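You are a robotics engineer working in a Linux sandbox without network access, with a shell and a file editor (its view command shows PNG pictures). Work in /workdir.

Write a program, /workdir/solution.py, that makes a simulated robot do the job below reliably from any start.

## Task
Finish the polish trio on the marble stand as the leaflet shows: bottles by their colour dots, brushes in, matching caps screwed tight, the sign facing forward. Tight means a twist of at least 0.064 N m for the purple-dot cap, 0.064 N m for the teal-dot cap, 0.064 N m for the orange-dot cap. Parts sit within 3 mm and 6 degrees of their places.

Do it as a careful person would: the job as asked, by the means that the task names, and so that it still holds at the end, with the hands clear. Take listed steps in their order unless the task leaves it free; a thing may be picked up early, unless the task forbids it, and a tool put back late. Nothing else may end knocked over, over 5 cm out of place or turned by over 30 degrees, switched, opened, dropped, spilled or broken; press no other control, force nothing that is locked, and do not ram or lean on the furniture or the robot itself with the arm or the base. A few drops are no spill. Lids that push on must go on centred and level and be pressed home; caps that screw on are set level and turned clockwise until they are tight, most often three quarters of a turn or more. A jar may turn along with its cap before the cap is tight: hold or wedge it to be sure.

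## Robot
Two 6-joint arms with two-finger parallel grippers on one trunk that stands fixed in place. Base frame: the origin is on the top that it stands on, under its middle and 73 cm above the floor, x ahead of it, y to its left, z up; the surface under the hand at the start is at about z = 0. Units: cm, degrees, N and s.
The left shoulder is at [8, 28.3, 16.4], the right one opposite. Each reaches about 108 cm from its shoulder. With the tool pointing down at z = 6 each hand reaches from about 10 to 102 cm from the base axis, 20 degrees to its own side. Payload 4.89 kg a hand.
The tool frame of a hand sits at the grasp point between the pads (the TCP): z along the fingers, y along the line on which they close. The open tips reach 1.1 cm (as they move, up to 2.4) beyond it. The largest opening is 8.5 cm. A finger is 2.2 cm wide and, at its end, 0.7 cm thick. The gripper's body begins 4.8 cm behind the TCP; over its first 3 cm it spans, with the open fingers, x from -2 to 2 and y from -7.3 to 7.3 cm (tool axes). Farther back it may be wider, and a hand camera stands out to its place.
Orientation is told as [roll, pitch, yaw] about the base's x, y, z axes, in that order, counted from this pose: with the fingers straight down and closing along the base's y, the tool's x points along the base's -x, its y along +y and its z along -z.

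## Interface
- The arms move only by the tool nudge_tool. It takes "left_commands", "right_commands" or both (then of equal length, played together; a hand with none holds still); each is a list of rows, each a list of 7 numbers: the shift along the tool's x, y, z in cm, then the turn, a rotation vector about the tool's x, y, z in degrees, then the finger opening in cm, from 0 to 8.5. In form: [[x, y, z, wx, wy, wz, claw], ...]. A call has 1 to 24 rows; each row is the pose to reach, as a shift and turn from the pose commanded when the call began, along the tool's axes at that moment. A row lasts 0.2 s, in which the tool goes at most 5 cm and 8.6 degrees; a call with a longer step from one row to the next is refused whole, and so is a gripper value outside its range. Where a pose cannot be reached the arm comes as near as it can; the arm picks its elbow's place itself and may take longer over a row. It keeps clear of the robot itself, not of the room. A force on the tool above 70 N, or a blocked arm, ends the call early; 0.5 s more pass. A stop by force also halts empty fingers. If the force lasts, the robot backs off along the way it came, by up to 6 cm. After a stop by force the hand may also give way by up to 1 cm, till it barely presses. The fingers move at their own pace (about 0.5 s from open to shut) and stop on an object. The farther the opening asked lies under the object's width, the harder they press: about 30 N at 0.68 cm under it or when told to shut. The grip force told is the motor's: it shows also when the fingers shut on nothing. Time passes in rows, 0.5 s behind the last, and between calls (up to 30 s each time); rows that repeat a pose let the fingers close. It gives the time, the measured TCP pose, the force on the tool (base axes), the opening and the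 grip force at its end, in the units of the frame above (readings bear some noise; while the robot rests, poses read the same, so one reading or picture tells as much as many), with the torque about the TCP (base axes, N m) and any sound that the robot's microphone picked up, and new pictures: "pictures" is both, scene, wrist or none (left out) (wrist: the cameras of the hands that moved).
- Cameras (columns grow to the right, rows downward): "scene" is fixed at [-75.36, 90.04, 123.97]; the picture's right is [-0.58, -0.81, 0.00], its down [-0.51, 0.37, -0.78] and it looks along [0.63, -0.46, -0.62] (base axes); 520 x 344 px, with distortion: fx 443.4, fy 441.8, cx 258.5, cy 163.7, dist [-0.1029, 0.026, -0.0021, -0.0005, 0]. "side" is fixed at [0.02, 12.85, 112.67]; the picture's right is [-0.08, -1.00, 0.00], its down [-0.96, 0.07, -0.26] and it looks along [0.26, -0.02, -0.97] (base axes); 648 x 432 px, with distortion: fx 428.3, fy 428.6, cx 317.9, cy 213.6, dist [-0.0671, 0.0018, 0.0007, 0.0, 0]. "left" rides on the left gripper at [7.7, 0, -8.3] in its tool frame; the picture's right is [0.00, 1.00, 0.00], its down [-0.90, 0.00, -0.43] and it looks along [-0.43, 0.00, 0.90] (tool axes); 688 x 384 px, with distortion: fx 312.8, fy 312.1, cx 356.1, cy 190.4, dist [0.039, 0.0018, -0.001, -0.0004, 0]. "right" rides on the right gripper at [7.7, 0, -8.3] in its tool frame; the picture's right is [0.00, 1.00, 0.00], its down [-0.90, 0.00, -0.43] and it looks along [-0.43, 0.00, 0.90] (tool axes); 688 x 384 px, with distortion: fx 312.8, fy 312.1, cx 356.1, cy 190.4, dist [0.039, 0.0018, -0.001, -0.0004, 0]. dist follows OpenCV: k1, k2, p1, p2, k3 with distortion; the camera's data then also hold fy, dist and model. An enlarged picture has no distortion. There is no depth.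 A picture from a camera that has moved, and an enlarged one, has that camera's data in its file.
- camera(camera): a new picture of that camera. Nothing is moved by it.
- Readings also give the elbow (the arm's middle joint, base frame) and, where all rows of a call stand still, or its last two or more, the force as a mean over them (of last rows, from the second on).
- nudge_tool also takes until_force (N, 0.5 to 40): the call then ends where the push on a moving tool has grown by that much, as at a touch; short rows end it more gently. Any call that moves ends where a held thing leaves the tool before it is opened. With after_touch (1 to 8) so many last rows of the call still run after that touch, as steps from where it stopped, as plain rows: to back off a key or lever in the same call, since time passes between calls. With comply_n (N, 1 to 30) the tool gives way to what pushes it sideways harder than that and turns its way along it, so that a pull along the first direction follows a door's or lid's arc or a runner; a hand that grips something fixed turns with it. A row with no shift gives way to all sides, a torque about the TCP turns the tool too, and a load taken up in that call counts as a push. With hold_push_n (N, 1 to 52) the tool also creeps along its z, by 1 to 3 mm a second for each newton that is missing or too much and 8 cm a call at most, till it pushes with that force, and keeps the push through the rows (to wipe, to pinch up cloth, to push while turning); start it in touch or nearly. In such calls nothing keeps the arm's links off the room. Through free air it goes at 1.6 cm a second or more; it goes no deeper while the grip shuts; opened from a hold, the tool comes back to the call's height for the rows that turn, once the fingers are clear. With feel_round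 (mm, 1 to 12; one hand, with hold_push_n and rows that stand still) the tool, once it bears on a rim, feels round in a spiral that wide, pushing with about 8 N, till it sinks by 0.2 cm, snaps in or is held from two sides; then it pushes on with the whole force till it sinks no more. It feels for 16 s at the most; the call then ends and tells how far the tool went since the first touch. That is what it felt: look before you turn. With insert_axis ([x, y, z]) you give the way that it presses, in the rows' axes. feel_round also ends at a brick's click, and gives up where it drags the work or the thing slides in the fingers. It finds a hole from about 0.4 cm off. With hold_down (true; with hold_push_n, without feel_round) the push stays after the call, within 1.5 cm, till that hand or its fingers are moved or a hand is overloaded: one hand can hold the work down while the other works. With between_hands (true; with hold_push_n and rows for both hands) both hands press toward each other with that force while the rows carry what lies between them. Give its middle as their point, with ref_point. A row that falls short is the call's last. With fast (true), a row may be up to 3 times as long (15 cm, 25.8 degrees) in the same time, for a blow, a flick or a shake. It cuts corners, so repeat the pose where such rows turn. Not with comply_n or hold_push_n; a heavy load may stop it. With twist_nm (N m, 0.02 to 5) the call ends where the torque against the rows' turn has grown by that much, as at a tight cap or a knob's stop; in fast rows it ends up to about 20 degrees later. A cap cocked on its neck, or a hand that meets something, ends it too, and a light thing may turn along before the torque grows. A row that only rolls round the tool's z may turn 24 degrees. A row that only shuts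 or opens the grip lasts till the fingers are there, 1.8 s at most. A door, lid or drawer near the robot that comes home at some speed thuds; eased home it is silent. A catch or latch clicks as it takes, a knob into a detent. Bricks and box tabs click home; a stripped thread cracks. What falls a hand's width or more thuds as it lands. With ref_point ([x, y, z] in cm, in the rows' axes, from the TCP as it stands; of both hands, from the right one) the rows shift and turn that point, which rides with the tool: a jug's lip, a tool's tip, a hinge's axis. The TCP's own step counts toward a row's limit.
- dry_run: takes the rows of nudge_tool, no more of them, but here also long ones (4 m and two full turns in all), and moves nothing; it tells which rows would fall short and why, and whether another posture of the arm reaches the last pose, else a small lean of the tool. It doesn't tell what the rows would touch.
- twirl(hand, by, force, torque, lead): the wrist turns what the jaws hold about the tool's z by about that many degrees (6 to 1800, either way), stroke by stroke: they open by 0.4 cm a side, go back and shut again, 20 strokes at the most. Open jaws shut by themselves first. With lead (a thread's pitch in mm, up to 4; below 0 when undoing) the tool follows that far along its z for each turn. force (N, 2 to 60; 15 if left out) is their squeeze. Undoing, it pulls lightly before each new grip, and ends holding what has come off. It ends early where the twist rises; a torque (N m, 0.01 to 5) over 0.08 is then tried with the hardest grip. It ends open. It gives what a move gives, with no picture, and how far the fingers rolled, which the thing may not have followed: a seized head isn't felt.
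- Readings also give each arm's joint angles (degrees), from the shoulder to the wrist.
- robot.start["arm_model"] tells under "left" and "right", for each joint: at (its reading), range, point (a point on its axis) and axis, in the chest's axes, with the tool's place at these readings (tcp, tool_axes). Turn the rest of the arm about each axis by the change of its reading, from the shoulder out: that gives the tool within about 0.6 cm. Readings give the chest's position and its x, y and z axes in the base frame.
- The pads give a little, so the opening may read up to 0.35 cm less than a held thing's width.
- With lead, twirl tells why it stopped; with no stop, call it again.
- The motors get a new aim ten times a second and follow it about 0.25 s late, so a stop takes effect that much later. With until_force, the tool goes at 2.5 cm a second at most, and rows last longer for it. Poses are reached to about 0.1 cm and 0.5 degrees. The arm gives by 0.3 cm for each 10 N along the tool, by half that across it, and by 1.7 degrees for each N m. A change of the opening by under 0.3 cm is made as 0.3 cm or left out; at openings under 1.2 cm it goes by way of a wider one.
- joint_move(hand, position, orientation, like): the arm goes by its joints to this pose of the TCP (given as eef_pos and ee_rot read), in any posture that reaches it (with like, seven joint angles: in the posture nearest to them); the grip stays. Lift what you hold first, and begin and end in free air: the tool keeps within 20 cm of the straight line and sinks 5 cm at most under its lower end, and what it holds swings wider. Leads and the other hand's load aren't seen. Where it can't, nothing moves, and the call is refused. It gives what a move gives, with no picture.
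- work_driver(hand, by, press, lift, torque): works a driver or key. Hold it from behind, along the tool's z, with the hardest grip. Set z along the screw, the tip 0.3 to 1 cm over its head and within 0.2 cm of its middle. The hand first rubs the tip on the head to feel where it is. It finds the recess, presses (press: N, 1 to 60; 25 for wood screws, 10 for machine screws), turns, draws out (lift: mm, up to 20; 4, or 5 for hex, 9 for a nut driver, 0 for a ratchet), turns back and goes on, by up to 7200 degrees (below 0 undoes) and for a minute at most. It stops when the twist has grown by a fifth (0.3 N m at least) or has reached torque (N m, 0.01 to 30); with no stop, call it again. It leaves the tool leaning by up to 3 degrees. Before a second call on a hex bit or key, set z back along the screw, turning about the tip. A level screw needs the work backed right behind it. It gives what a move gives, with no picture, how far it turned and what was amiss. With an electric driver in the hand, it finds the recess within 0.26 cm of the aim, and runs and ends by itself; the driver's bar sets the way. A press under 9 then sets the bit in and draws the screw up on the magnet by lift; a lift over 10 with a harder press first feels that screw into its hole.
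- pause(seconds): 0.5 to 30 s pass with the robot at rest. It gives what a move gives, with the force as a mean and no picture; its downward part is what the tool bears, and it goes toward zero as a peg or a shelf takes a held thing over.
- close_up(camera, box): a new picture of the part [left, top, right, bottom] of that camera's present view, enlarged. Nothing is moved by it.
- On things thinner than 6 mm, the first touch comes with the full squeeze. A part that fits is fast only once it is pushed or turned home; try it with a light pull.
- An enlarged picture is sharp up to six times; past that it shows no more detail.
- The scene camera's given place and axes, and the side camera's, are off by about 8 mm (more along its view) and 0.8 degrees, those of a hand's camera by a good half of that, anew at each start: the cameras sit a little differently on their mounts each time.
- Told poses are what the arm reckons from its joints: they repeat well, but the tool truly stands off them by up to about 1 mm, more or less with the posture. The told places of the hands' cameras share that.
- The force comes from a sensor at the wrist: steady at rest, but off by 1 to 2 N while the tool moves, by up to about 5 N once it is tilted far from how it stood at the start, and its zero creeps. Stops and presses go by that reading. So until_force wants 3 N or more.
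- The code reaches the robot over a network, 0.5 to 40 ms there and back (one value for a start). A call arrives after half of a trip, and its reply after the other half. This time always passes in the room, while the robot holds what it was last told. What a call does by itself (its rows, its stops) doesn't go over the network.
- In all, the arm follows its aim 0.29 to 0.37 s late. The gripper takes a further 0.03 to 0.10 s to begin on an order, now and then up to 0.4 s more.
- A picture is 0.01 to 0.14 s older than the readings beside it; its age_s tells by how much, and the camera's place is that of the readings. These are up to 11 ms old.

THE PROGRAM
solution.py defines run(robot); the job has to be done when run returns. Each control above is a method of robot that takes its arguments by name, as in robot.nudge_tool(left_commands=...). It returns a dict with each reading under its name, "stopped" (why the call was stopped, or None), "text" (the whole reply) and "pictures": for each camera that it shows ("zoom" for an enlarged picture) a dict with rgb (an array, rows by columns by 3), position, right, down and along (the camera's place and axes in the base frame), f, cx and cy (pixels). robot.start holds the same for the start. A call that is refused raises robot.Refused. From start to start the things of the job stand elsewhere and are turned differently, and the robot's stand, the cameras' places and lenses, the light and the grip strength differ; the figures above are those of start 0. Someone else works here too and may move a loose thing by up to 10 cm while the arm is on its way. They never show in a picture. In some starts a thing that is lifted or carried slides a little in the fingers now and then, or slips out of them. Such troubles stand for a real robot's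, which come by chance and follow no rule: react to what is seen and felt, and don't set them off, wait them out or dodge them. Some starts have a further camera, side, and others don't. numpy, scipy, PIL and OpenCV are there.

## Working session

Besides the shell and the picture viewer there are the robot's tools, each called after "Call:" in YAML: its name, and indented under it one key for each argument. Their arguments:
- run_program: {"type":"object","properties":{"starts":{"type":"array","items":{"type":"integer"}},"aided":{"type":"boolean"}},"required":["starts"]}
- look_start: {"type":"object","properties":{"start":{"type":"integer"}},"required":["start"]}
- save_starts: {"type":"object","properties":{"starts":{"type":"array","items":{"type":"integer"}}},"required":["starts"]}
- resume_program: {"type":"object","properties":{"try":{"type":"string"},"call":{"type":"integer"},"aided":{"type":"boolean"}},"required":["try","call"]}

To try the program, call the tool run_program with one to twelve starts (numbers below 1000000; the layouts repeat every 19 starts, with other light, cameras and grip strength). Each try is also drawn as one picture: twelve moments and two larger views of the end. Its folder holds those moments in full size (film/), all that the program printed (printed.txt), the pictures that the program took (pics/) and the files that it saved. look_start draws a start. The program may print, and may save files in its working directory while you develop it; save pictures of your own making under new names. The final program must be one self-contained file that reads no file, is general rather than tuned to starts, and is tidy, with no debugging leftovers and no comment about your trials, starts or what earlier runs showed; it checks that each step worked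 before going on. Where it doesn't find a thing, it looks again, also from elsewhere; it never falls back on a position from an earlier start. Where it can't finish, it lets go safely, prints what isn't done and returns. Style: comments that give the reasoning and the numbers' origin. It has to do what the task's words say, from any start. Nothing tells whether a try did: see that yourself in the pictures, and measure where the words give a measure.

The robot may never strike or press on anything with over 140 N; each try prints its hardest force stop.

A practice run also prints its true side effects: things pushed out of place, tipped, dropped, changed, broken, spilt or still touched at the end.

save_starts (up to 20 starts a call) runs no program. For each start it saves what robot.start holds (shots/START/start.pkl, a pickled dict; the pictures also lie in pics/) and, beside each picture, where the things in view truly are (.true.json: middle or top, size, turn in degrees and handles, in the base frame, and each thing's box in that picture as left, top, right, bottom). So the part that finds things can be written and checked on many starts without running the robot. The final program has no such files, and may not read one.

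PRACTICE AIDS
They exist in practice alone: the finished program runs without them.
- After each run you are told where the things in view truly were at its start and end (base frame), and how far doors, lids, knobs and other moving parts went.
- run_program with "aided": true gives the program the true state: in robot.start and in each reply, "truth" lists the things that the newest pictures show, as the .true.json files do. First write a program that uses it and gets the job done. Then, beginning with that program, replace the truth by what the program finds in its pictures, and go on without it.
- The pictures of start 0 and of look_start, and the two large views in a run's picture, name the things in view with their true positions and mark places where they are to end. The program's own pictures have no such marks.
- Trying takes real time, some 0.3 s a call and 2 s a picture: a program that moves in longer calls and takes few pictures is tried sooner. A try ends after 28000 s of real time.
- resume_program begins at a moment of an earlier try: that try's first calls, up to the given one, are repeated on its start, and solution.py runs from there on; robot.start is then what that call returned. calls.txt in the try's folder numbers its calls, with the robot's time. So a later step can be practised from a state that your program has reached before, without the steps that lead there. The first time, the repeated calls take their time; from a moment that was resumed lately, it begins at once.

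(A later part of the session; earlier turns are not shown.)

```bash
cd /workdir && sed -n 1,330p solution.py
```

```text
"""Finishes the polish trio in the leaflet's order: bottles, brushes, caps, then the sign.

The hands' cameras survey the table and are calibrated on the stand's three dots. Each part is
measured from close by, moved with a grasp that is free both where it is and where it goes, and
measured again. A part that lies is first stood up on a free place, and one that leaves no room for
a grasp is dragged clear. What is left to do always follows from what was last seen, so a part that
has been moved, has slipped or did not go in is looked for and taken again. One arm works while the
other is parked.

Units are cm, degrees and N, and places are in the base frame unless a comment says otherwise.
"""
import copy
import itertools
from collections import namedtuple
from functools import partial

import cv2
import numpy as np
from scipy import ndimage
from scipy.optimize import least_squares
from scipy.spatial.transform import Rotation

# ---------------------------------------------------------------------------------------------
# The things of the job, measured in the robot's pictures (cm). A part's frame has its origin in
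# the middle of its underside and z up its axis. The stand's frame lies on the table under its
# middle, x toward its back.
# ---------------------------------------------------------------------------------------------
COLOURS = ("purple", "teal", "orange")
STAND_HALF = np.array([4.4, 9.5, 1.4])  # boxes are given by their half sizes
DOT_X, DOT_PITCH, DOT_RADIUS = -3.58, 5.6, 0.55  # one dot in front of each pocket
POCKET_X, SLOT_X, FLOOR_Z = -1.0, 2.9, 1.4  # the pockets and the slot are equally deep
# The brush rack and the sign's holder each stand across one end (+x) of a wooden board.
BOARD_HALF = np.array([10.0, 7.5, 0.3])
RACK_X, RACK_PITCH, RACK_BRUSH_Z, HOLDER_X = 5.0, 4.2, 1.4, 7.0
# Their boxes (middle, half sizes), widened by the 0.2 cm that a board's place may be off.
RACK = {"rack bar": ([RACK_X, 0, 5.5], [1.6, 6.8, 0.3]),
        "left leg": ([RACK_X, 6.2, 2.9], [1.6, 0.6, 2.9]),
        "right leg": ([RACK_X, -6.2, 2.9], [1.6, 0.6, 2.9]),
        "rack board": ([0, 0, BOARD_HALF[2]], BOARD_HALF)}
HOLDER = {"holder": ([HOLDER_X, 0, 1.3], [1.6, 6.9, 1.3]),
          "sign board": ([0, 0, BOARD_HALF[2]], BOARD_HALF)}


# ---------------------------------------------------------------------------------------------
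# Geometry. A pose is a 4 x 4 matrix; stacks of poses are handled at once.
# ---------------------------------------------------------------------------------------------
X, Y, Z = np.eye(3)
TOOL_DOWN = np.diag([-1.0, 1.0, -1.0])  # the tool's axes at roll = pitch = yaw = 0


def unit(v):
    return v / np.linalg.norm(v, axis=-1, keepdims=True)


def turn(axis, degrees):
    return Rotation.from_rotvec(np.multiply.outer(np.radians(degrees), axis)).as_matrix()


def pose(place=(0, 0, 0), axes=np.eye(3)):
    place, axes = np.asarray(place, float), np.asarray(axes, float)
    out = np.zeros(np.broadcast_shapes(place.shape[:-1], axes.shape[:-2]) + (4, 4))
    out[..., :3, :3], out[..., :3, 3], out[..., 3, 3] = axes, place, 1
    return out


def shifted(at, by):
    """The pose moved by a vector of the base frame."""
    return pose(at[..., :3, 3] + by, at[..., :3, :3])


def backed(tool, cm):
    """The tool's pose drawn back along its fingers."""
    return tool @ pose(np.multiply.outer(cm, -Z))


def placed(at, points):
    """Points given in the frame of a pose, in the frame that the pose is given in."""
    return points @ np.swapaxes(at[..., :3, :3], -1, -2) + at[..., None, :3, 3]


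def gap(a, b):
    """Distance (cm) and angle (degrees) between two poses."""
    cosine = (np.sum(a[..., :3, :3] * b[..., :3, :3], axis=(-1, -2)) - 1) / 2
    return (np.linalg.norm(a[..., :3, 3] - b[..., :3, 3], axis=-1),
            np.degrees(np.arccos(np.clip(cosine, -1, 1))))


def between(a, b, shares):
    """Poses on the straight way from a to b."""
    swing = Rotation.from_matrix(a[:3, :3].T @ b[:3, :3]).as_rotvec()
    return pose(a[:3, 3] + np.outer(shares, b[:3, 3] - a[:3, 3]),
                a[:3, :3] @ Rotation.from_rotvec(np.outer(shares, swing)).as_matrix())


def heading(v):
    return np.degrees(np.arctan2(v[..., 1], v[..., 0]))


def tilt(at):
    """Degrees between the pose's z axis and straight up."""
    return np.degrees(np.arccos(np.clip(at[..., 2, 2], -1, 1)))


def lean(tool):
    """Degrees between the fingers and straight down."""
    return 180 - tilt(tool)


def grid(xs, ys, zs):
    return np.stack(np.meshgrid(xs, ys, zs, indexing="ij"), -1).reshape(-1, 3).astype(float)


def balls(centres, radius):
    """Rows of x, y, z, radius: the form in which the robot and its load meet obstacles."""
    centres = np.asarray(centres, float)
    return np.concatenate([centres, np.full(centres.shape[:-1] + (1,), radius)], -1)


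def rod(a, b, radius, count):
    return balls(np.linspace(a, b, count, axis=-2), radius)


def corners(at, half, radius=0.0):
    return balls(placed(at, grid(*[[-1, 1]] * 3) * half), radius)


def box_distance(points, at, half):
    """From points to a box, given by the pose of its middle and its half sizes; < 0 inside."""
    over = np.abs((points - at[:3, 3]) @ at[:3, :3]) - half
    outside = np.linalg.norm(np.maximum(over, 0), axis=-1)
    return np.where(outside > 0, outside, over.max(-1))


def box_blocks(eye, points, at, half):
    """Whether a box is in the way from the eye to the points."""
    origin, rays = (eye - at[:3, 3]) @ at[:3, :3], (points - eye) @ at[:3, :3] + 1e-9
    near, far = (-half - origin) / rays, (half - origin) / rays
    enter, leave = np.minimum(near, far).max(-1), np.maximum(near, far).min(-1)
    return np.maximum(enter, 0) < np.minimum(leave, 1)


def ball_gap(a, b):
    """The least gap between two sets of balls."""
    ca, cb = a[..., :3], b[..., :3]
    squares = ((ca ** 2).sum(-1)[..., None] + (cb ** 2).sum(-1)[..., None, :]
               - 2 * ca @ np.swapaxes(cb, -1, -2))
    return (np.sqrt(np.maximum(squares, 0)) - a[..., 3:] - b[..., None, :, 3]).min((-1, -2))


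# ---------------------------------------------------------------------------------------------
# The arms: kinematics and bulk. Lengths and ranges follow from robot.start["arm_model"].
# ---------------------------------------------------------------------------------------------
SIDE = {"left": 1, "right": -1}
OTHER = {"left": "right", "right": "left"}
UPPER_ARM, FOREARM, WRIST_LINK, TOOL_LENGTH, WRIST_INSET = 42.5, 39.2, 10.0, 24.2, 13.4
# The joint ranges less a few degrees, and short of the stretched elbow and the straight wrist,
# where a small move of the tool would need a large one of the joints.
JOINT_LOW = np.array([-160, -90, 15, -60, 18, -171])
JOINT_HIGH = np.array([160, 105, 160, 267, 162, 171])
# The idle arm stands tall, its shoulder turned back, so the other one reaches all of the table.
PARK_JOINTS = np.array([45.0, 0, 42, 87, 135, 45])
OPEN = 8.5
CAMERA_PLACE, CAMERA_SLANT = np.array([7.7, 0, -8.3]), 25.5  # in the tool's frame, as told


def arm_root(hand):
    return np.array([6.0, 42.0 * SIDE[hand], 16.4])


def pan_axes(hand, pan):
    """Level unit vectors: along the arm, and across it toward the robot's middle."""
    out = np.concatenate([np.cos(pan), -SIDE[hand] * np.sin(pan), 0 * pan], -1)
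    return out, -SIDE[hand] * np.cross(Z, out)


def forward(hand, joints):
    """For rows of joint angles: tool poses, and balls round the upper and the lower links."""
    pan, lift, bend, pitch, swing, roll = np.radians(np.atleast_2d(joints)).T[..., None]
    out, inward = pan_axes(hand, pan)
    root = arm_root(hand) + 0 * out
    elbow = root + 0.7 * inward + UPPER_ARM * (np.sin(lift) * out + np.cos(lift) * Z)
    wrist = elbow + FOREARM * (np.sin(lift + bend) * out + np.cos(lift + bend) * Z)
    corner = wrist + (WRIST_INSET - 0.7) * inward
    link = np.cos(lift + bend - pitch) * out - np.sin(lift + bend - pitch) * Z
    tool_z = np.cos(swing) * inward + SIDE[hand] * np.sin(swing) * np.cross(link, inward)
    tool_x = SIDE[hand] * np.sin(roll) * np.cross(tool_z, link) - np.cos(roll) * link
    knuckle = corner + WRIST_LINK * link
    tool = pose(knuckle + TOOL_LENGTH * tool_z,
                np.stack([tool_x, np.cross(tool_z, tool_x), tool_z], -1))
    upper = np.concatenate([  # radii of the housings and tubes as the cameras show them
        rod(root - 16 * Z, root - 16 * Z, 7.4, 1), rod(root - 10 * Z, root + 2 * Z, 6.2, 4),
        rod(root + 4 * inward, root + 15.8 * inward, 6.2, 4),
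        rod(root + 13.8 * inward, elbow + 13.1 * inward, 5.0, 11)], 1)
    lower = np.concatenate([  # the large ball takes in the rim of the elbow's outer cover
        rod(elbow + 14 * inward, elbow + 7 * inward, 5.8, 2), rod(elbow, elbow, 8.0, 1),
        rod(elbow, wrist, 4.0, 10), rod(wrist - 2 * inward, corner, 4.2, 4),
        rod(corner, corner + 11 * link, 4.2, 4),
        rod(knuckle - 2 * tool_z, knuckle + 9 * tool_z, 4.2, 4)], 1)
    return tool, upper, lower


def inverse(hand, tools):
    """Joint angles for tool poses in the start's posture (elbow up); NaN where out of range."""
    tools = np.reshape(tools, (-1, 4, 4))
    tool_x, tool_z = tools[:, :3, 0], tools[:, :3, 2]
    knuckle = tools[:, :3, 3] - TOOL_LENGTH * tool_z - arm_root(hand)
    with np.errstate(invalid="ignore", divide="ignore"):
        pan = (-SIDE[hand] * np.arctan2(knuckle[:, 1], knuckle[:, 0])
               - np.arcsin(WRIST_INSET / np.maximum(np.hypot(*knuckle[:, :2].T), 1e-6)))
        out, inward = pan_axes(hand, pan[:, None])
        swing = np.arccos(np.sum(tool_z * inward, 1))
        slope = np.arctan2(-np.sum(tool_z * out, 1), -tool_z[:, 2])
        link = np.cos(slope)[:, None] * out - np.sin(slope)[:, None] * Z
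        wrist = knuckle - WRIST_LINK * link
        reach, rise = np.sum(wrist * out, 1), wrist[:, 2]
        bend = np.arccos((reach ** 2 + rise ** 2 - UPPER_ARM ** 2 - FOREARM ** 2)
                         / (2 * UPPER_ARM * FOREARM))
        lift = np.arctan2(reach, rise) - np.arctan2(FOREARM * np.sin(bend),
                                                    UPPER_ARM + FOREARM * np.cos(bend))
        roll = np.arctan2(SIDE[hand] * np.sum(tool_x * np.cross(tool_z, link), 1),
                          -np.sum(tool_x * link, 1))
        joints = np.degrees(np.stack([pan, lift, bend, lift + bend - slope, swing, roll], 1))
        # The knuckle has to stay 8 cm ahead of the pan axis, or the pan joint whips round.
        good = (((joints > JOINT_LOW) & (joints < JOINT_HIGH)).all(1)
                & (np.sum(knuckle * out, 1) > 8))
    joints[~good] = np.nan
    return joints


def tip_reach(opening):
    """How far the finger tips lie beyond the TCP. They swing on links of 5.75 cm, which gives the
    told 1.1 cm when open and 2.4 cm when shut."""
    return np.sqrt(5.75 ** 2 - (opening / 2 - 0.57) ** 2) - 3.3


def finger_bulk(opening):
    """Balls round each finger in the tool's frame; the pads' edges are exact points."""
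    half, tip = opening / 2, tip_reach(opening)
    knee = np.array([0, 5.0 + 0.2 * opening, -7.6 - 0.2 * (opening - 3)])
    finger = np.concatenate([
        balls(grid(np.linspace(-1.1, 1.1, 5), [half, half + 0.75], [tip]), 0),
        balls(grid([-1.1, 1.1], [half, half + 0.75], tip - np.arange(0.6, 3.8, 0.6)), 0),
        balls(grid([-0.75, 0, 0.75], [half + 1.4], tip - np.arange(0.6, 3.8, 1.0)), 0),
        balls(grid([-1, 0, 1], [half + 1.0], [tip - 4.5]), 0.9),
        balls(grid([-0.4, 0.4], [half + 2.4], [tip - 5.1]), 0.9),
        rod([0, half + 2.4, tip - 5.1], knee + [0, 0.4, 0], 1.2, 4)[1:]])
    return finger, finger * [1, -1, 1, 1]


def hand_bulk(opening):
    """Balls round the gripper in the tool's frame, from its told sizes and from pictures."""
    return np.concatenate([
        *finger_bulk(opening),
        balls(grid([0], [-2.2, 0, 2.2], [-7.0]), 2.4),  # palm
        rod([0, 0, -11.0], [0, 0, -13.5], 4.3, 2),  # body
        balls(grid([-4.3], [0], [-9.9, -11.6]), 2.3),  # the box on its back
        balls([[8.5, 0, -10.6]], 2.8), balls([[5.5, 0, -12.2]], 1.3)])  # camera and strut


# ---------------------------------------------------------------------------------------------
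# The room. The robot keeps clear of itself only, so every move is checked against this model.
# ---------------------------------------------------------------------------------------------
# The mast of the robot's head, measured in pictures: foot, leaning pole and head, and a bracket.
MAST = np.concatenate([rod([0, 0, 1], [0, 0, 4], 5.0, 2), rod([0, 0, 9], [-13, 0, 76], 2.4, 24),
                       balls([[-12, 0, 86]], 12)])
MAST_BRACKET = (pose([-2.4, 0, 9.1]), np.array([9.8, 2.8, 1.7]))
ARM_FEET = balls([[*arm_root(hand)[:2], z] for hand in SIDE for z in (0, 4)], 7.4)
FEET = np.concatenate([MAST[:1], ARM_FEET])
LEAFLET_SLOPE = turn(Y, 30)  # the leaflets lean back
LINK_MARGIN = 1.2  # the links are modelled less exactly than the fingers
# The robot halts short of its own body: by dry_run, at gaps of 1 to 3.4 cm between these balls.
SELF_MARGIN, SURE_SELF_MARGIN = 1.3, 3.4
CELL = 0.25  # the maps of the table: cell size, first cell, and cell centres
MAP_CORNER = np.array([-6.0, -56.0])
MAP = grid(np.arange(-6, 54, CELL), np.arange(-56, 56, CELL), [0]).reshape(240, 448, 3)
NO_CLUTTER = np.full(MAP.shape[:2], 99.0)
CLUTTER_HEIGHT = 2.3  # the tallest loose things of the other job near the parts


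def map_value(layer, points):
    cells = np.moveaxis((points[..., :2] - MAP_CORNER) / CELL, -1, 0)
    return ndimage.map_coordinates(layer, cells, order=1, mode="nearest")


class Room:
    """Named boxes (pose of the middle, half sizes), the table, and low clutter on it."""

    def __init__(self):
        self.boxes = {"bracket": MAST_BRACKET,
                      # Until the table has been seen, all that may stand on it is one block, and
                      # the leaflets and the wall are taken to be as near as they can be.
                      "unseen": (pose([54, 0, 0]), np.array([30, 150, 14])),
                      "leaflet": (pose([75, 0, 0]), np.array([25, 150, 27])),
                      "wall": (pose([0, -73, 0]), np.array([150, 20, 150]))}
        self.clutter = NO_CLUTTER  # a map of the level distance to the nearest clutter

    def put_stand(self, stand):
        self.boxes["stand"] = (stand @ pose(Z * STAND_HALF[2]), STAND_HALF)

    def put_leaflet(self, name, face):
        """A leaflet is 42 cm wide and stands up to 12 cm to either side of its usual place."""
        self.boxes[name] = (face @ pose([15, 0, 16]), np.array([15, 40, 16]))

    def furnish(self, stand):
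        """The stand and the workplace round it, as pictures show it: the leaflets' feet are 13 cm
        or more behind its middle, that of the other job 40 cm or more to its left; the window sill
        is 38 cm behind it and the wall 60 cm to its right."""
        x, y = stand[:2, 3]
        self.put_stand(stand)
        self.put_leaflet("leaflet", pose([x + 13, y, 0], LEAFLET_SLOPE))
        self.put_leaflet("other leaflet", pose([x + 13, y + 75, 0], LEAFLET_SLOPE))
        self.boxes.update(window=(pose([x + 58, 0, 0]), np.array([20, 150, 150])),
                          wall=(pose([0, y - 80, 0]), np.array([150, 20, 150])))

    def near(self, point, reach, skip=()):
        return [box for name, box in self.boxes.items()
                if name not in skip and box_distance(point, *box) < reach]

    def distance(self, points, skip=(), table=True):
        """From points to the nearest thing; past 8 cm it may be told too large."""
        level, above = map_value(self.clutter, points), points[..., 2] - CLUTTER_HEIGHT
        least = np.where(level > 0, np.hypot(level, np.maximum(above, 0)), above)
        if table:
            least = np.minimum(least, points[..., 2])
        low, high = points.reshape(-1, 3).min(0), points.reshape(-1, 3).max(0)
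        for box in self.near((low + high) / 2, np.linalg.norm(high - low) / 2 + 8, skip):
            least = np.minimum(least, box_distance(points, *box))
        return least

    def space(self, points, skip):
```

```bash
cd /workdir && sed -n 1440,1636p solution.py
```

```text
                & (ball_gap(balls(sight, 1.5), robot) > 0))
        return tools[good], joints[good], unit(cameras - target)[good]

    def go(self, hand, tool):
        """Whether the hand got there. If not, another view will do."""
        try:
            self.rig.travel(hand, tool)
        except Setback:
            return False
        return True

    def look(self, hand, target, size, count, distances=(CLOSE,), slants=SLANTS, skip=(),
             facing=None, earlier=()):
        """Up to count pictures of the target from directions that differ from each other and
        from those of earlier views; with facing, only from that side."""
        tools, joints, ways = self.vantage(hand, target, distances, slants, skip)
        left = np.ones(len(tools), bool) if facing is None else ways @ facing > 0.4
        views = []
        while len(views) < count and left.any():
            taken = [unit(view.camera[:3, 3] - target) for view in [*earlier, *views]]
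            apart = np.degrees(np.arccos(np.minimum(ways @ np.reshape(taken, (-1, 3)).T, 1)))
            score = (apart.min(1, initial=45) - 8 * ways[:, 2]
                     - np.abs(joints - self.rig.joints(hand)).max(1) / 12)
            best = np.where(left, score, -np.inf).argmax()
            left[best] = False
            if self.go(hand, tools[best]):
                views.append(self.picture(hand, target, size, skip))
        return views

    def best_hand(self, target, skip=()):
        """The hand with the most vantage points; changing hands takes time."""
        return max(SIDE, key=lambda hand: (1.3 if hand == self.rig.active else 1) * len(
            self.vantage(hand, target, [CLOSE], SLANTS, skip)[0]))

    def survey(self, jitter):
        """Wide views of all of the table, from both hands. They are varied by jitter (cm and
        degrees), and by more where the arm would have no room."""
        views, spread = [], np.linspace(jitter, 8, 60)[:, None]
        for hand in sorted(SIDE, key=lambda hand: hand != self.rig.active):
            for view in SURVEY:
                x, y, slant, azimuth = (view + spread * self.rig.random.normal(size=(60, 4))).T
                tools = viewpoints(np.c_[x, y * SIDE[hand], 0 * x], 46, slant, azimuth * SIDE[hand])
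                free = self.rig.clearance(hand, inverse(hand, tools), OPEN) > TRAVEL_MARGIN
                if free.any() and self.go(hand, tools[free][0]):
                    views.append(self.picture(hand))
        if not views:
            raise Setback("neither hand gets above the table")
        return views

    def find_stand(self, views):
        """Finds the stand in wide views. The first time, both cameras are calibrated on it."""
        for eye in self.eyes.values():
            eye.balance([view for view in views if view.eye is eye] or views)
        found = [dots for dots in map(find_dots, views) if dots]
        agreed = [sum(gap(dots[2], other[2])[0] < 2.5 for other in found) for dots in found]
        if max(agreed, default=0) < 2:
            raise Setback("the stand was not seen")
        self.dots, _, rough = found[np.argmax(agreed)]
        if self.stands:
            self.shift_stand(self.stands["left"], rough)
            self.follow_stand(self.rig.active)
        else:
            self.room.furnish(rough)
            hands = sorted(SIDE, key=lambda hand: hand != self.rig.active)
            self.stands = {hand: self.measure_stand(hand, rough) for hand in hands}
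            self.room.furnish(self.stands["left"])

    def sightings(self, hand, stand, size, distances, slants):
        """Yields views of the dots, size cm wide, with the dots' pixels."""
        views = []
        for distance in distances:
            for view in self.look(hand, placed(stand, DOTS)[1], size, 1, [distance], slants,
                                  ["unseen"], earlier=views):
                views.append(view)
                dots = find_dots(view)
                if dots and dots[0] == self.dots and gap(dots[2], stand)[0] < size / 4:
                    yield view, dots[1]

    def measure_stand(self, hand, rough):
        """Calibrates a hand's camera on five views or more, till the misfit is within the arm's own
        error. Returns the stand's pose as that arm reckons it."""
        seen, stand = [], None
        for sighting in self.sightings(hand, rough, 25, (25, 25, 25, 34, 25, 34, 25, 30, 28, 32),
                                       (0, *SLANTS)):
            seen.append(sighting)
            if len(seen) >= 5:
                stand, misfit = calibrate(self.eyes[hand], seen)
                if misfit < 0.06:
                    break
        if stand is None:
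            raise Setback(f"the {hand} camera could not be calibrated")
        return stand

    def follow_stand(self, hand):
        """The stand is loose, and putting a part in may drag it by a millimetre or two. It is
        looked at from straight above, where the bottles hide no dot. A move under the 0.6 mm that
        calibration leaves is taken for noise."""
        before = self.stands[hand]
        for view, pixels in self.sightings(hand, before, 50, (25, 29, 33), [0]):
            places = view.on_level(pixels, before[2, 3] + DOTS[0, 2])
            moved = np.linalg.norm(places - placed(before, DOTS), axis=1).max()
            if moved > 0.06:
                self.shift_stand(before, stand_under(places))
            if moved > 1:
                raise Lost("the stand has been moved")
            return

    def shift_stand(self, before, now):
        """What is on the stand has moved with it."""
        move = shifted(now, Z * (before - now)[2, 3]) @ np.linalg.inv(before)
        for part in self.parts:
            if box_distance(np.r_[part.middle[:2], 1], before, STAND_HALF) < 0:
                part.at = move @ part.at
                self.note(part)
        self.stands = {hand: move @ stand for hand, stand in self.stands.items()}
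        self.room.put_stand(self.stands["left"])

    def find_fixtures(self, views):
        """The leaflet, the rack and the holder. At first the brushes and the sign tell the boards
        apart."""
        ends = [board @ pose(axes=turn(Z, end)) for board in find_boards(views) for end in (0, 180)]
        if len(ends) < 4:
            raise Setback("the boards were not seen")
        if self.rack is None:
            self.rack = max(ends, key=lambda end: rack_evidence(views, end))
            self.holder, sign = max(
                ((end, sign) for end in ends if gap(end, self.rack)[0] > 1
                 for sign in sign_homes(end)), key=lambda pair: sign_evidence(views, pair[1]))
            for kind, at in [(SIGN, sign), *((BRUSH, at) for at in brush_homes(self.rack))]:
                self.note(Part(kind, None, at))
        else:
            self.rack, self.holder = (min(ends, key=lambda end: np.dot(gap(end, old), [1, 0.1]))
                                      for old in (self.rack, self.holder))
        self.room.boxes.pop("unseen", None)
        for board, boxes in ((self.rack, RACK), (self.holder, HOLDER)):
            self.room.boxes.update({name: (board @ pose(middle), np.array(half))
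                                    for name, (middle, half) in boxes.items()})
        self.room.put_leaflet("leaflet", shifted(find_leaflet(views, self.stands["left"]), -X))
        for view in views:  # a view has no say about what the bar hides from it
            view.cover(view.open, corners(*self.room.boxes["rack bar"]))

    def inspect(self, part, hand=None):
        """Measures a part from close by. If it is not seen, it is forgotten; but the arms keep
        clear of where a tall one was till all of its kind have been found."""
        tall = part in self.parts and part.middle[2] + part.kind.half[2] > LOOSE_HEIGHT + 1
        self.note(part)
        skip = [part, *self.missed]
        target = placed(part.at, part.kind.pieces[0].points).mean(0)
        hand = hand or self.best_hand(target, skip)
        if part.kind is SIGN:
            how = dict(size=27, distances=[28], slants=(32, 45), facing=-part.at[:3, 0])
        elif len(self.vantage(hand, target, [CLOSE], SLANTS, skip)[0]) < 12:  # a cramped spot
            how = dict(size=15, distances=(CLOSE, 27, 33), slants=(6, *SLANTS, 58))
        else:
            how = dict(size=15)
        views, margin, seen = [], -1, part
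        for count in (3, 1, 1):  # more views unless it is clearly there or clearly not
            views += self.look(hand, target, count=count, skip=skip, earlier=views, **how)
            if len(views) < 2:
                continue
            seen = copy.copy(part)
            margin = seen.fit(views, self.room.support(target)) - part.kind.least_match
            if margin < -0.15 or margin > 0.15 and (seen.colour or part.kind is not CAP):
                break
        if margin < 0 and part.tight:  # a cap that was felt to go tight can be nowhere else
            return True
        self.forget(part)
        if margin < 0 or any(np.linalg.norm(other.middle - seen.middle) < 0.7  # the same one
                             for other in self.known(part.kind)):
            if tall:
                self.missed.append(part)
                self.room.boxes[part] = part.box
            return False
        part.at, part.colour, part.hand = seen.at, seen.colour, hand
        self.note(part)
        for other in self.missed:
            if len(self.known(other.kind)) >= other.kind.count:
                self.forget(other)
        return True

    def capped(self, part):
        """Whether a bottle or a brush is under a cap, which holds it in place and hides it."""
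        return part.kind in (BOTTLE, BRUSH) and any(
            cap.at[2, 3] > CAP_TIGHT_Z - 1 and np.linalg.norm((cap.at - part.at)[:2, 3]) < 0.6
            for cap in self.parts + self.missed if cap.kind is CAP)

    def measure_turn(self, bottle):
        """Measures a bottle that can only have turned in its pocket."""
        hand = self.rig.active
        views = self.look(hand, bottle.middle, 15, 4, skip=[bottle])
        at = best_fit(views, bottle.pieces, bottle.at @ pose(axes=turn(Z, [0, -6, 6])),
                      LEVEL_MOTION)
        if len(views) < 2 or gap(at, bottle.at)[0] > 0.35:
            raise Setback(f"the {bottle} could not be measured")
        bottle.at, bottle.hand = at, hand
        self.note(bottle)
```

```bash
cd /workdir && sed -n 1700,2022p solution.py
```

```text
        """From APPROACH cm behind a tool pose: goes in and shuts the fingers on something of
        that width. Otherwise it comes out again."""
        rig = self.rig
        try:
            if rig.line(hand, tool, GUARDED, until_force=TOUCH):
                raise Barred("the fingers met something")
            rig.settle(hand, tool)
            rig.fingers(hand, width - SQUEEZE)
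            if not self.holds(hand, width):
                raise Setback(f"the fingers shut to {rig.width(hand)} cm, not {width} cm")
        except Setback:
            rig.fingers(hand, max(opening, rig.width(hand)))
            rig.line(hand, backed(tool, APPROACH), 1.0)
            raise

    def approach(self, part, plan):
        """Goes to APPROACH cm behind the grasp and takes a last look, as someone may have moved
        the part meanwhile."""
        self.rig.take_turn(plan.hand)
        self.rig.fingers(plan.hand, plan.opening)
        self.rig.travel(plan.hand, backed(part.at @ plan.grasp, APPROACH))
        if not part.stays(self.scout.close_view(plan.hand, part)):
            raise Setback("it is no longer where it was")

    def pick(self, part, plan):
        rig, hand = self.rig, plan.hand
        self.approach(part, plan)
        self.clasp(hand, part.at @ plan.grasp, plan.width, plan.opening)
        self.scout.forget(part)
        rig.load[hand] = part.load(plan.grasp)
        if part.kind is CAP and part.at[2, 3] > CAP_TIGHT_Z - 1:
            self.unscrew(part, plan)
        start = rig.tool(hand)
        way = [SKIM * Z, SKIM * Z + plan.sidestep] if plan.sidestep.any() else []
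        for shift in way + [plan.sidestep + Z * lift_height(part, part.at, part.kind.entry)]:
            stopped = rig.line(hand, shifted(start, shift), 0.5, until_force=4 * TOUCH)
            self.check_hold(plan)
            if stopped:
                raise Setback(f"lifting ended early: {stopped}")

    def lower(self, part, plan):
        """Carries the part over its target and down till it rests. Returns how far above the
        planned height the hand then is."""
        rig, hand, tool = self.rig, plan.hand, plan.target @ plan.grasp
        rig.travel(hand, shifted(tool, Z * lift_height(part, plan.target, plan.goal.entry)))
        self.check_hold(plan)
        above = shifted(tool, Z * (plan.goal.entry + 0.8))
        if not rig.line(hand, above, GUARDED, until_force=TOUCH):
            rig.settle(hand, above)
            rig.line(hand, shifted(tool, -0.5 * Z), CREEP, until_force=TOUCH)
        self.check_hold(plan)
        high = rig.tool(hand)[2, 3] - tool[2, 3]
        if plan.goal.entry and high > 0.25:
            # The fits leave about 1 mm of play, so a part may catch on a rim and is then felt in.
            # One that is further in has slid in the fingers or rubs; feeling round with it would
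            # drag the stand.
            if high > plan.goal.entry - 0.55 or part.kind is CAP:
                rig.play(hand, np.stack([rig.tool(hand)] * 3), hold_push_n=9, feel_round=3,
                         insert_axis=(-Z @ tool[:3, :3]).tolist())
            else:
                rig.line(hand, shifted(tool, -0.5 * Z), CREEP, until_force=1.5 * TOUCH)
        return rig.tool(hand)[2, 3] - tool[2, 3]

    def screw(self, cap, plan):
        """Turns a cap that has been set on till the twist rises. That takes about 540 degrees;
        a cap that stops in the first half turn is cocked."""
        rig, hand, tool = self.rig, plan.hand, plan.target @ plan.grasp
        high = rig.tool(hand)[2, 3] - tool[2, 3]
        if high > 0.4:  # it has slid in the fingers: take it deeper again
            rig.fingers(hand, plan.width + 2 * RELEASE_GAP)
            rig.line(hand, shifted(rig.tool(hand), -high * Z), GUARDED, until_force=TOUCH)
        rolled, cap.squared = 0, False
        for _ in range(2):
            stopped = rig.act("twirl", hand=hand, by=720, force=20, torque=TWIST, lead=PITCH)
            rolled += rig.state["fingers rolled"]
            if stopped:
                cap.tight = "torque asked" in stopped and rolled > 180
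                break
        if cap.tight:
            cap.at = shifted(cap.at, Z * (CAP_TIGHT_Z - CAP.seat[2]))

    def unscrew(self, cap, plan):
        """Frees a cap that went on badly, so that its bottle does not come up with it."""
        cap.tight = False
        self.rig.act("twirl", hand=plan.hand, by=-720, force=30, torque=2 * TWIST, lead=-PITCH)
        self.rig.fingers(plan.hand, plan.width - SQUEEZE)

    def put(self, part, plan):
        """The hand ends high if the part has slid in the fingers, but also if it stands on a rim.
        So it is only let go where it has to be inside its hole, by 0.4 cm or more."""
        high = self.lower(part, plan)
        if high > min(LONGEST_SLIDE, plan.goal.entry - 0.4 if plan.goal.entry else np.inf):
            raise Setback(f"it came to rest {high:.1f} cm too high")
        part.at = plan.target
        if part.kind is CAP and plan.goal.name == "seat":
            self.screw(part, plan)
        self.let_go(plan.hand, plan.width)

    def put_back(self, part, plan):
        """After a setback: sets the part down where it came from, if it is still held."""
        rig, hand = self.rig, plan.hand
        try:
            self.check_hold(plan)
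            rig.line(hand, shifted(rig.tool(hand), Z * max(0, 18 - rig.tool(hand)[2, 3])), 0.5,
                     until_force=4 * TOUCH)
            self.lower(part, plan._replace(
                target=shifted(part.at, plan.sidestep),
                goal=plan.goal._replace(entry=part.kind.entry if part.slotted else 0)))
        except Setback:
            if rig.width(hand) > rig.asked[hand] + 0.15:  # nothing is let go in mid-air
                rig.line(hand, shifted(rig.tool(hand), -rig.tool(hand)[2, 3] * Z), GUARDED,
                         until_force=TOUCH)
        self.let_go(hand, max(plan.width, rig.width(hand)))

    def move(self, part, plan):
        """Afterwards the part's pose tells where to look for it, whatever has happened."""
        try:
            self.pick(part, plan)
            self.put(part, plan)
        except Setback:
            if len(self.rig.load[plan.hand]):
                self.put_back(part, plan)
            raise
        finally:
            self.scout.note(part)

    def drag(self, part, plan):
        """The part may turn in such a pinch, so its width tells nothing; a look will."""
        rig, hand, tool = self.rig, plan.hand, part.at @ plan.grasp
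        self.approach(part, plan)
        stopped = rig.line(hand, tool, GUARDED, until_force=TOUCH)
        if not stopped:
            rig.fingers(hand, plan.width - SQUEEZE)
            stopped = rig.line(hand, shifted(tool, plan.sidestep), GUARDED, until_force=2 * TOUCH)
            part.at = shifted(part.at, (rig.tool(hand) - tool)[:3, 3])
            self.scout.note(part)
            rig.fingers(hand, plan.opening)
        rig.line(hand, backed(rig.tool(hand), RETREAT), 1.0)
        if stopped:
            raise Setback(f"dragging ended early: {stopped}")

    def adjust(self, part, tools, margin, degrees=0):
        """Takes a seated part with the freest of some tool poses, coming in with that margin (cm)
        on either side, turns it about the upright, and lets go."""
        rig, hand, width = self.rig, part.hand, part.kind.grips[0].width
        tool = tools[rig.clearance(hand, inverse(hand, backed(tools, APPROACH)), OPEN).argmax()]
        rig.take_turn(hand)
        rig.fingers(hand, width + 2 * margin)
        rig.travel(hand, backed(tool, APPROACH))
        self.clasp(hand, tool, width, width + 2 * margin)
        rig.line(hand, pose(tool[:3, 3], turn(Z, degrees) @ tool[:3, :3]))
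        self.let_go(hand, width)

    def square(self, bottle, degrees):
        """Turns a capped bottle in its pocket. It is held by its body, front and back, as turning
        it back by the cap could loosen that. The tips stay 1 cm above the pocket's rim."""
        tools = bottle.at @ pose(Z * (2.4 + tip_reach(BOTTLE.grips[0].width)), across(90, [0]))
        self.adjust(bottle, tools[np.abs(tools[:, 0, 1]) > 0.7], 0.8, degrees)

    def raise_sign(self, sign, seat):
        """Jaws that shut over the middle of the slot stand a leaning sign upright. They come in
        wider than the 1 cm by which its top leans, and stay 1 cm above the caps."""
        grip = SIGN.grips[0]
        self.adjust(sign, seat @ pose(Z * (9.0 + tip_reach(grip.width)), grip.axes), 1.3)


# ---------------------------------------------------------------------------------------------
# The job. Pockets are numbered -1, 0, 1 from the robot's right to its left.
# ---------------------------------------------------------------------------------------------
# A part seldom needs more than three moves: turned, stood up, put in. After four tries without
# progress what is known of the table is in doubt; after sixteen the job is given up.
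DOUBT, PATIENCE = 4, 16
POCKETS = (0, -1, 1)


class Job:
    """Decides what to do next from what was last seen."""

    def __init__(self, robot):
        self.room = Room()
        self.rig = Rig(robot, self.room)
        self.scout = Scout(self.rig)
        self.handler = Handler(self.scout)

    def seat(self, kind, pocket, hand="left"):
        return self.scout.stands[hand] @ pose(kind.seat + Y * DOT_PITCH * pocket)

    def belongs(self, part, pocket):
        return part.colour in (None, self.scout.dots[pocket + 1])

    def offset(self, part, pocket):
        """From where a part's middle belongs to where it was last seen, in the stand's axes."""
        seat = self.seat(part.kind, pocket, part.hand)
        sunk = CAP.seat[2] - CAP_TIGHT_Z if part.kind is CAP else 0
        return (part.middle - seat[:3, 3]) @ seat[:3, :3] - Z * (part.kind.half[2] - sunk)

    def sits(self, part, pocket):
        """Whether a part was last seen in its place. Pocket, neck and thread allow under 1 mm of
        play, and a part that is not home is off by several. The sign may lean in its slot."""
        if not (part.hand and self.belongs(part, pocket) and part.tight == (part.kind is CAP)):
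            return False
        off = self.offset(part, pocket)
        if part.kind is SIGN:
            return (np.all(np.abs(off) < [0.8, 0.3, 0.3])
                    and gap(part.at, self.seat(SIGN, pocket))[1] < 10)
        return np.hypot(*off[:2]) < 0.45 and -0.6 < off[2] < 0.3 and tilt(part.at) < 6

    def seated(self, kind, pocket):
        return next((part for part in self.scout.known(kind) if self.sits(part, pocket)), None)

    def empty(self, kind):
        return [pocket for pocket in POCKETS[:kind.count] if not self.seated(kind, pocket)]

    def play(self, pocket):
        """How far (cm, level) and by how many degrees a bottle stands off its pocket's middle."""
        bottle = self.seated(BOTTLE, pocket)
        seat = self.seat(BOTTLE, pocket, bottle.hand)
        return ((bottle.at - seat)[:3, 3] * [1, 1, 0],
                (heading(bottle.at[:3, 0]) - heading(seat[:3, 0]) + 45) % 90 - 45)

    def explore(self):
        """Finds everything. What is known already is checked, unless it is screwed shut."""
        scout, doubted = self.scout, list(self.scout.parts)
        for attempt in range(3):
            views = scout.survey(jitter=3 if attempt or doubted else 0)
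            try:
                scout.find_stand(views)
                scout.find_fixtures(views)
                break
            except Setback as why:
                print("Looking again:", why)
        if scout.rack is None:
            raise Setback("the stand or the boards were not found")
        self.room.clutter = NO_CLUTTER
        for part in sorted(doubted, key=lambda part: part.kind is not CAP):
            if not (part.tight or scout.capped(part)):
                scout.inspect(part)
        for kind, homes in ((SIGN, sign_homes(scout.holder)), (BOTTLE, []), (CAP, []),
                            (BRUSH, brush_homes(scout.rack))):
            seats = [self.seat(kind, pocket) for pocket in self.empty(kind)
                     if doubted and (kind is SIGN or self.seated(BOTTLE, pocket))]
            scout.search(kind, views, homes + seats)
        scout.map_clutter(views)

    def plan(self, part, pocket, aim, hands):
        """How to bring a part to its seat, to a free place to stand or lie on, or just out of a
        tight spot; else None."""
        kind = part.kind
        if aim == "seat":
            off = self.play(pocket)[0] if kind in (BRUSH, CAP) else 0
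            turns = pose(axes=turn(Z, np.arange(0, 360, kind.step)))
            frames = {hand: shifted(self.seat(kind, pocket, hand), off) @ turns for hand in SIDE}
            goal = Goal(aim, frames, np.zeros(len(turns)), pose()[None], kind.entry, kind.bare,
                        kind.seat_lean)
        elif kind in (BRUSH, SIGN):
            return None
        elif aim == "drag":
            return None if part.slotted else find_drag(self.rig, part, hands)
        else:
            goal = resting_goal(self.rig, self.scout.stands["left"], part, aim)
        for _ in range(5):
            plan = find_plan(self.rig, part, goal, hands)
            if not plan or aim != "lay down" or self.leads_on(part, pocket, plan.target):
                return plan
            goal.merits[gap(goal.frames[plan.hand], plan.target)[0] < sum(kind.half[1:])] = -99
        return None

    def leads_on(self, part, pocket, target):
        """Whether a part could be brought upright once it lies at the target."""
        at, part.at = part.at, target
        found = any(self.plan(part, pocket, aim, SIDE) for aim in ("stand up", "seat"))
        part.at = at
        return found

    def choose(self, kind):
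        """The next move for a kind of part: a part, its pocket, an aim and a plan. Whatever can
        go straight to its seat goes first, which also makes room for the others."""
        loose = [part for part in self.scout.known(kind)
                 if not any(self.sits(part, pocket) for pocket in POCKETS)]
        loose.sort(key=lambda part: len(part.failures))
        for aim, part in itertools.product(("seat", "stand up", "lay down", "drag"), loose):
            for pocket in [pocket for pocket in self.empty(kind) if self.belongs(part, pocket)]:
                seat = self.seat(kind, pocket)[:3, 3] + Z * kind.half[2]
                blocked = any(box_distance(seat, *other.box) < 1.5
                              for other in loose if other is not part)
                if aim == "seat" and (blocked or kind is CAP and part.colour is None):
                    continue
                plan = self.plan(part, pocket, aim, SIDE)
                if plan:
                    return part, pocket, aim, plan
                if aim != "seat":  # the same for every pocket
                    break
        for part in loose:  # all that was possible may have failed: it gets another chance
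            part.failures = []
        raise Lost(f"no {kind.name} is in reach")

    def advance(self, kind):
        """Makes one move, with a close look before it by the same arm and another after it."""
        part, pocket, aim, plan = self.choose(kind)
        hand = plan.hand
        if part.hand != hand and not self.scout.inspect(part, hand):
            raise Lost(f"the {part} is no longer where it was")
        if not self.belongs(part, pocket) or self.sits(part, pocket):
            return
        if aim == "seat":
            self.scout.follow_stand(hand)
        plan = self.plan(part, pocket, aim, [hand])
        if not plan:
            return
        trouble, tool = None, part.at @ plan.grasp
        try:
            (self.handler.drag if aim == "drag" else self.handler.move)(part, plan)
        except Setback as why:
            trouble = why
        if not self.scout.inspect(part, hand):
            raise Lost(f"the {part} is gone: {trouble or 'it is not where it was put'}")
        if aim == "seat" and not self.sits(part, pocket):
            trouble = trouble or "it does not sit in its place"
        if trouble:
            part.failures += [(hand, tool)] * (2 if isinstance(trouble, Barred) else 1)
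            raise Setback(f"the {part}: {trouble}")

    def straighten(self, pocket):
```

```bash
cd /workdir && cat dev/seq.py dev/mm.py dev/build.sh; ls runs/036_start1043/pics | tail -40; tail -90 runs/036_start1043/calls.txt | cut -c1-200
```

```text
import sys,os
run=sys.argv[1]; a,b=(int(sys.argv[2]),int(sys.argv[3])) if len(sys.argv)>2 else (0,9999)
calls=[l.split() for l in open(f'/workdir/runs/{run}/calls.txt')]
pics=iter(sorted([f for f in os.listdir(f'/workdir/runs/{run}/pics') if f.endswith('png') and not f.startswith('000')],key=lambda f:int(f.split('_')[0])))
t=0; out=[]
for c in calls:
    dt=float(c[1])-t; t=float(c[1])
    s=f"[{c[0]}:{next(pics).split('_')[0]}{'C' if c[3]=='camera' else ''}]" if c[3] in('camera','close_up') else f"{dt:.1f}" if c[3]=='nudge_tool' else c[3]+f"({dt:.0f})"
    if a<=int(c[0])<=b: out.append(s)
print(' '.join(out))
import sys,cv2,numpy as np
# usage: mm.py out cols [r] files...   (r: rotate 180)
out=sys.argv[1]; cols=int(sys.argv[2]); fs=sys.argv[3:]
rot=fs[0]=='r'
if rot: fs=fs[1:]
ims=[]
for f in fs:
    im=cv2.imread(f)
    if rot: im=im[::-1,::-1].copy()
    c=np.zeros((384,688,3),np.uint8); s=min(384/im.shape[0],688/im.shape[1])
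    if abs(s-1)>.02: im=cv2.resize(im,None,fx=s,fy=s,interpolation=cv2.INTER_AREA)
    im=im[:384,:688]; c[:im.shape[0],:im.shape[1]]=im
    cv2.putText(c,'/'.join(f.split('/')[-3::2]) if f.count('/')>2 else f,(4,14),0,.45,(0,255,255),1); ims.append(c)
while len(ims)%cols: ims.append(ims[0]*0)
cv2.imwrite(out,np.vstack([np.hstack(ims[i:i+cols]) for i in range(0,len(ims),cols)]))
#!/bin/bash
# build.sh [debug|study]
cd /workdir/dev
cat src/*.py > ../solution.py
[ "$1" = study ] && echo "STUDY = 1" >> ../solution.py
[ -n "$1" ] && cat debug.py >> ../solution.py
python3 -c "exec(open('/workdir/solution.py').read())" && wc -l ../solution.py
567_zoom.json
567_zoom.png
569_zoom.json
569_zoom.png
572_zoom.json
572_zoom.png
574_zoom.json
574_zoom.png
576_zoom.json
576_zoom.png
579_zoom.json
579_zoom.png
581_zoom.json
581_zoom.png
583_zoom.json
583_zoom.png
595_zoom.json
595_zoom.png
597_zoom.json
597_zoom.png
599_zoom.json
599_zoom.png
601_zoom.json
601_zoom.png
603_zoom.json
603_zoom.png
605_zoom.json
605_zoom.png
607_zoom.json
607_zoom.png
609_zoom.json
609_zoom.png
612_zoom.json
612_zoom.png
630_zoom.json
630_zoom.png
632_zoom.json
632_zoom.png
634_zoom.json
634_zoom.png
485 1228.3 s close_up
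486 1229.8 s nudge_tool
487 1229.8 s close_up
488 1231.7 s nudge_tool
489 1231.8 s close_up
490 1237.3 s nudge_tool
491 1238.4 s nudge_tool
492 1238.4 s close_up
493 1242.1 s nudge_tool
494 1242.1 s close_up
495 1244.0 s nudge_tool
496 1244.0 s close_up
497 1245.7 s nudge_tool
498 1247.8 s nudge_tool
499 1253.2 s nudge_tool
500 1254.1 s nudge_tool
501 1255.0 s nudge_tool
502 1255.8 s nudge_tool
503 1257.8 s nudge_tool
504 1258.6 s nudge_tool
505 1259.9 s nudge_tool
506 1261.8 s nudge_tool
507 1263.7 s nudge_tool
508 1263.7 s close_up
509 1266.8 s nudge_tool
510 1266.8 s close_up
511 1272.4 s nudge_tool
512 1273.4 s nudge_tool
513 1273.5 s close_up
514 1275.5 s nudge_tool
515 1275.6 s close_up
516 1277.7 s nudge_tool
517 1277.7 s close_up
518 1281.2 s nudge_tool
519 1281.2 s close_up
520 1284.9 s nudge_tool
521 1285.0 s close_up
522 1286.8 s nudge_tool
523 1286.9 s close_up
524 1288.3 s nudge_tool
525 1292.7 s nudge_tool
526 1298.1 s nudge_tool
527 1299.0 s nudge_tool
528 1299.8 s nudge_tool
529 1300.7 s nudge_tool
530 1302.6 s nudge_tool
531 1303.5 s nudge_tool
532 1304.8 s nudge_tool
533 1306.8 s nudge_tool
534 1308.8 s nudge_tool
535 1308.8 s close_up
536 1312.1 s nudge_tool
537 1312.1 s close_up
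538 1317.6 s nudge_tool
539 1317.6 s close_up
540 1319.5 s nudge_tool
541 1319.5 s close_up
542 1322.1 s nudge_tool
543 1322.1 s close_up
544 1325.4 s nudge_tool
545 1325.5 s close_up
546 1327.5 s nudge_tool
547 1327.5 s close_up
548 1330.1 s nudge_tool
549 1330.1 s close_up
550 1331.6 s nudge_tool
551 1335.5 s nudge_tool
552 1335.5 s close_up
553 1341.0 s nudge_tool
554 1341.9 s nudge_tool
555 1342.8 s nudge_tool
556 1343.6 s nudge_tool
557 1344.9 s nudge_tool
558 1349.0 s nudge_tool
559 1351.0 s nudge_tool
560 1355.1 s nudge_tool
561 1356.0 s nudge_tool
562 1356.8 s nudge_tool
563 1357.7 s nudge_tool
564 1360.8 s nudge_tool
565 1364.3 s nudge_tool
566 1365.6 s nudge_tool
567 1367.7 s nudge_tool
568 1370.2 s nudge_tool
569 1370.2 s close_up
570 1373.5 s nudge_tool
571 1373.5 s close_up
572 1375.6 s nudge_tool
573 1375.6 s close_up
574 1381.5 s nudge_tool
```

```bash
cd /workdir && python3 dev/seq.py 036_start1043 470 640; P=runs/036_start1043/pics; python3 dev/mm.py /tmp/m.png 2 $P/539_zoom.png $P/542_zoom.png $P/544_zoom.png $P/546_zoom.png; cat $P/539_zoom.json
```

```text
twirl(48) 1.1 2.0 1.6 [474:532] 3.3 [476:534] 3.3 [478:537] 4.5 [480:539] 5.5 1.0 [483:542] 1.9 [485:544] 1.5 [487:546] 1.9 [489:548] 5.5 1.1 [492:551] 3.7 [494:553] 1.9 [496:555] 1.7 2.1 5.4 0.9 0.9 0.8 2.0 0.8 1.3 1.9 1.9 [508:567] 3.1 [510:569] 5.6 1.0 [513:572] 2.0 [515:574] 2.1 [517:576] 3.5 [519:579] 3.7 [521:581] 1.8 [523:583] 1.4 4.4 5.4 0.9 0.8 0.9 1.9 0.9 1.3 2.0 2.0 [535:595] 3.3 [537:597] 5.5 [539:599] 1.9 [541:601] 2.6 [543:603] 3.3 [545:605] 2.0 [547:607] 2.6 [549:609] 1.5 3.9 [552:612] 5.5 0.9 0.9 0.8 1.3 4.1 2.0 4.1 0.9 0.8 0.9 3.1 3.5 1.3 2.1 2.5 [569:630] 3.3 [571:632] 2.1 [573:634] 5.9
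{"position": [10.31, -9.85, 18.89], "right": [0.001, 1.0, 0.0036], "down": [0.6223, -0.0034, 0.7828], "along": [0.7828, 0.0014, -0.6223], "f": 958.3, "cx": 347.1, "cy": 300.4, "age_s": 0.03}
```

View /tmp/m.png

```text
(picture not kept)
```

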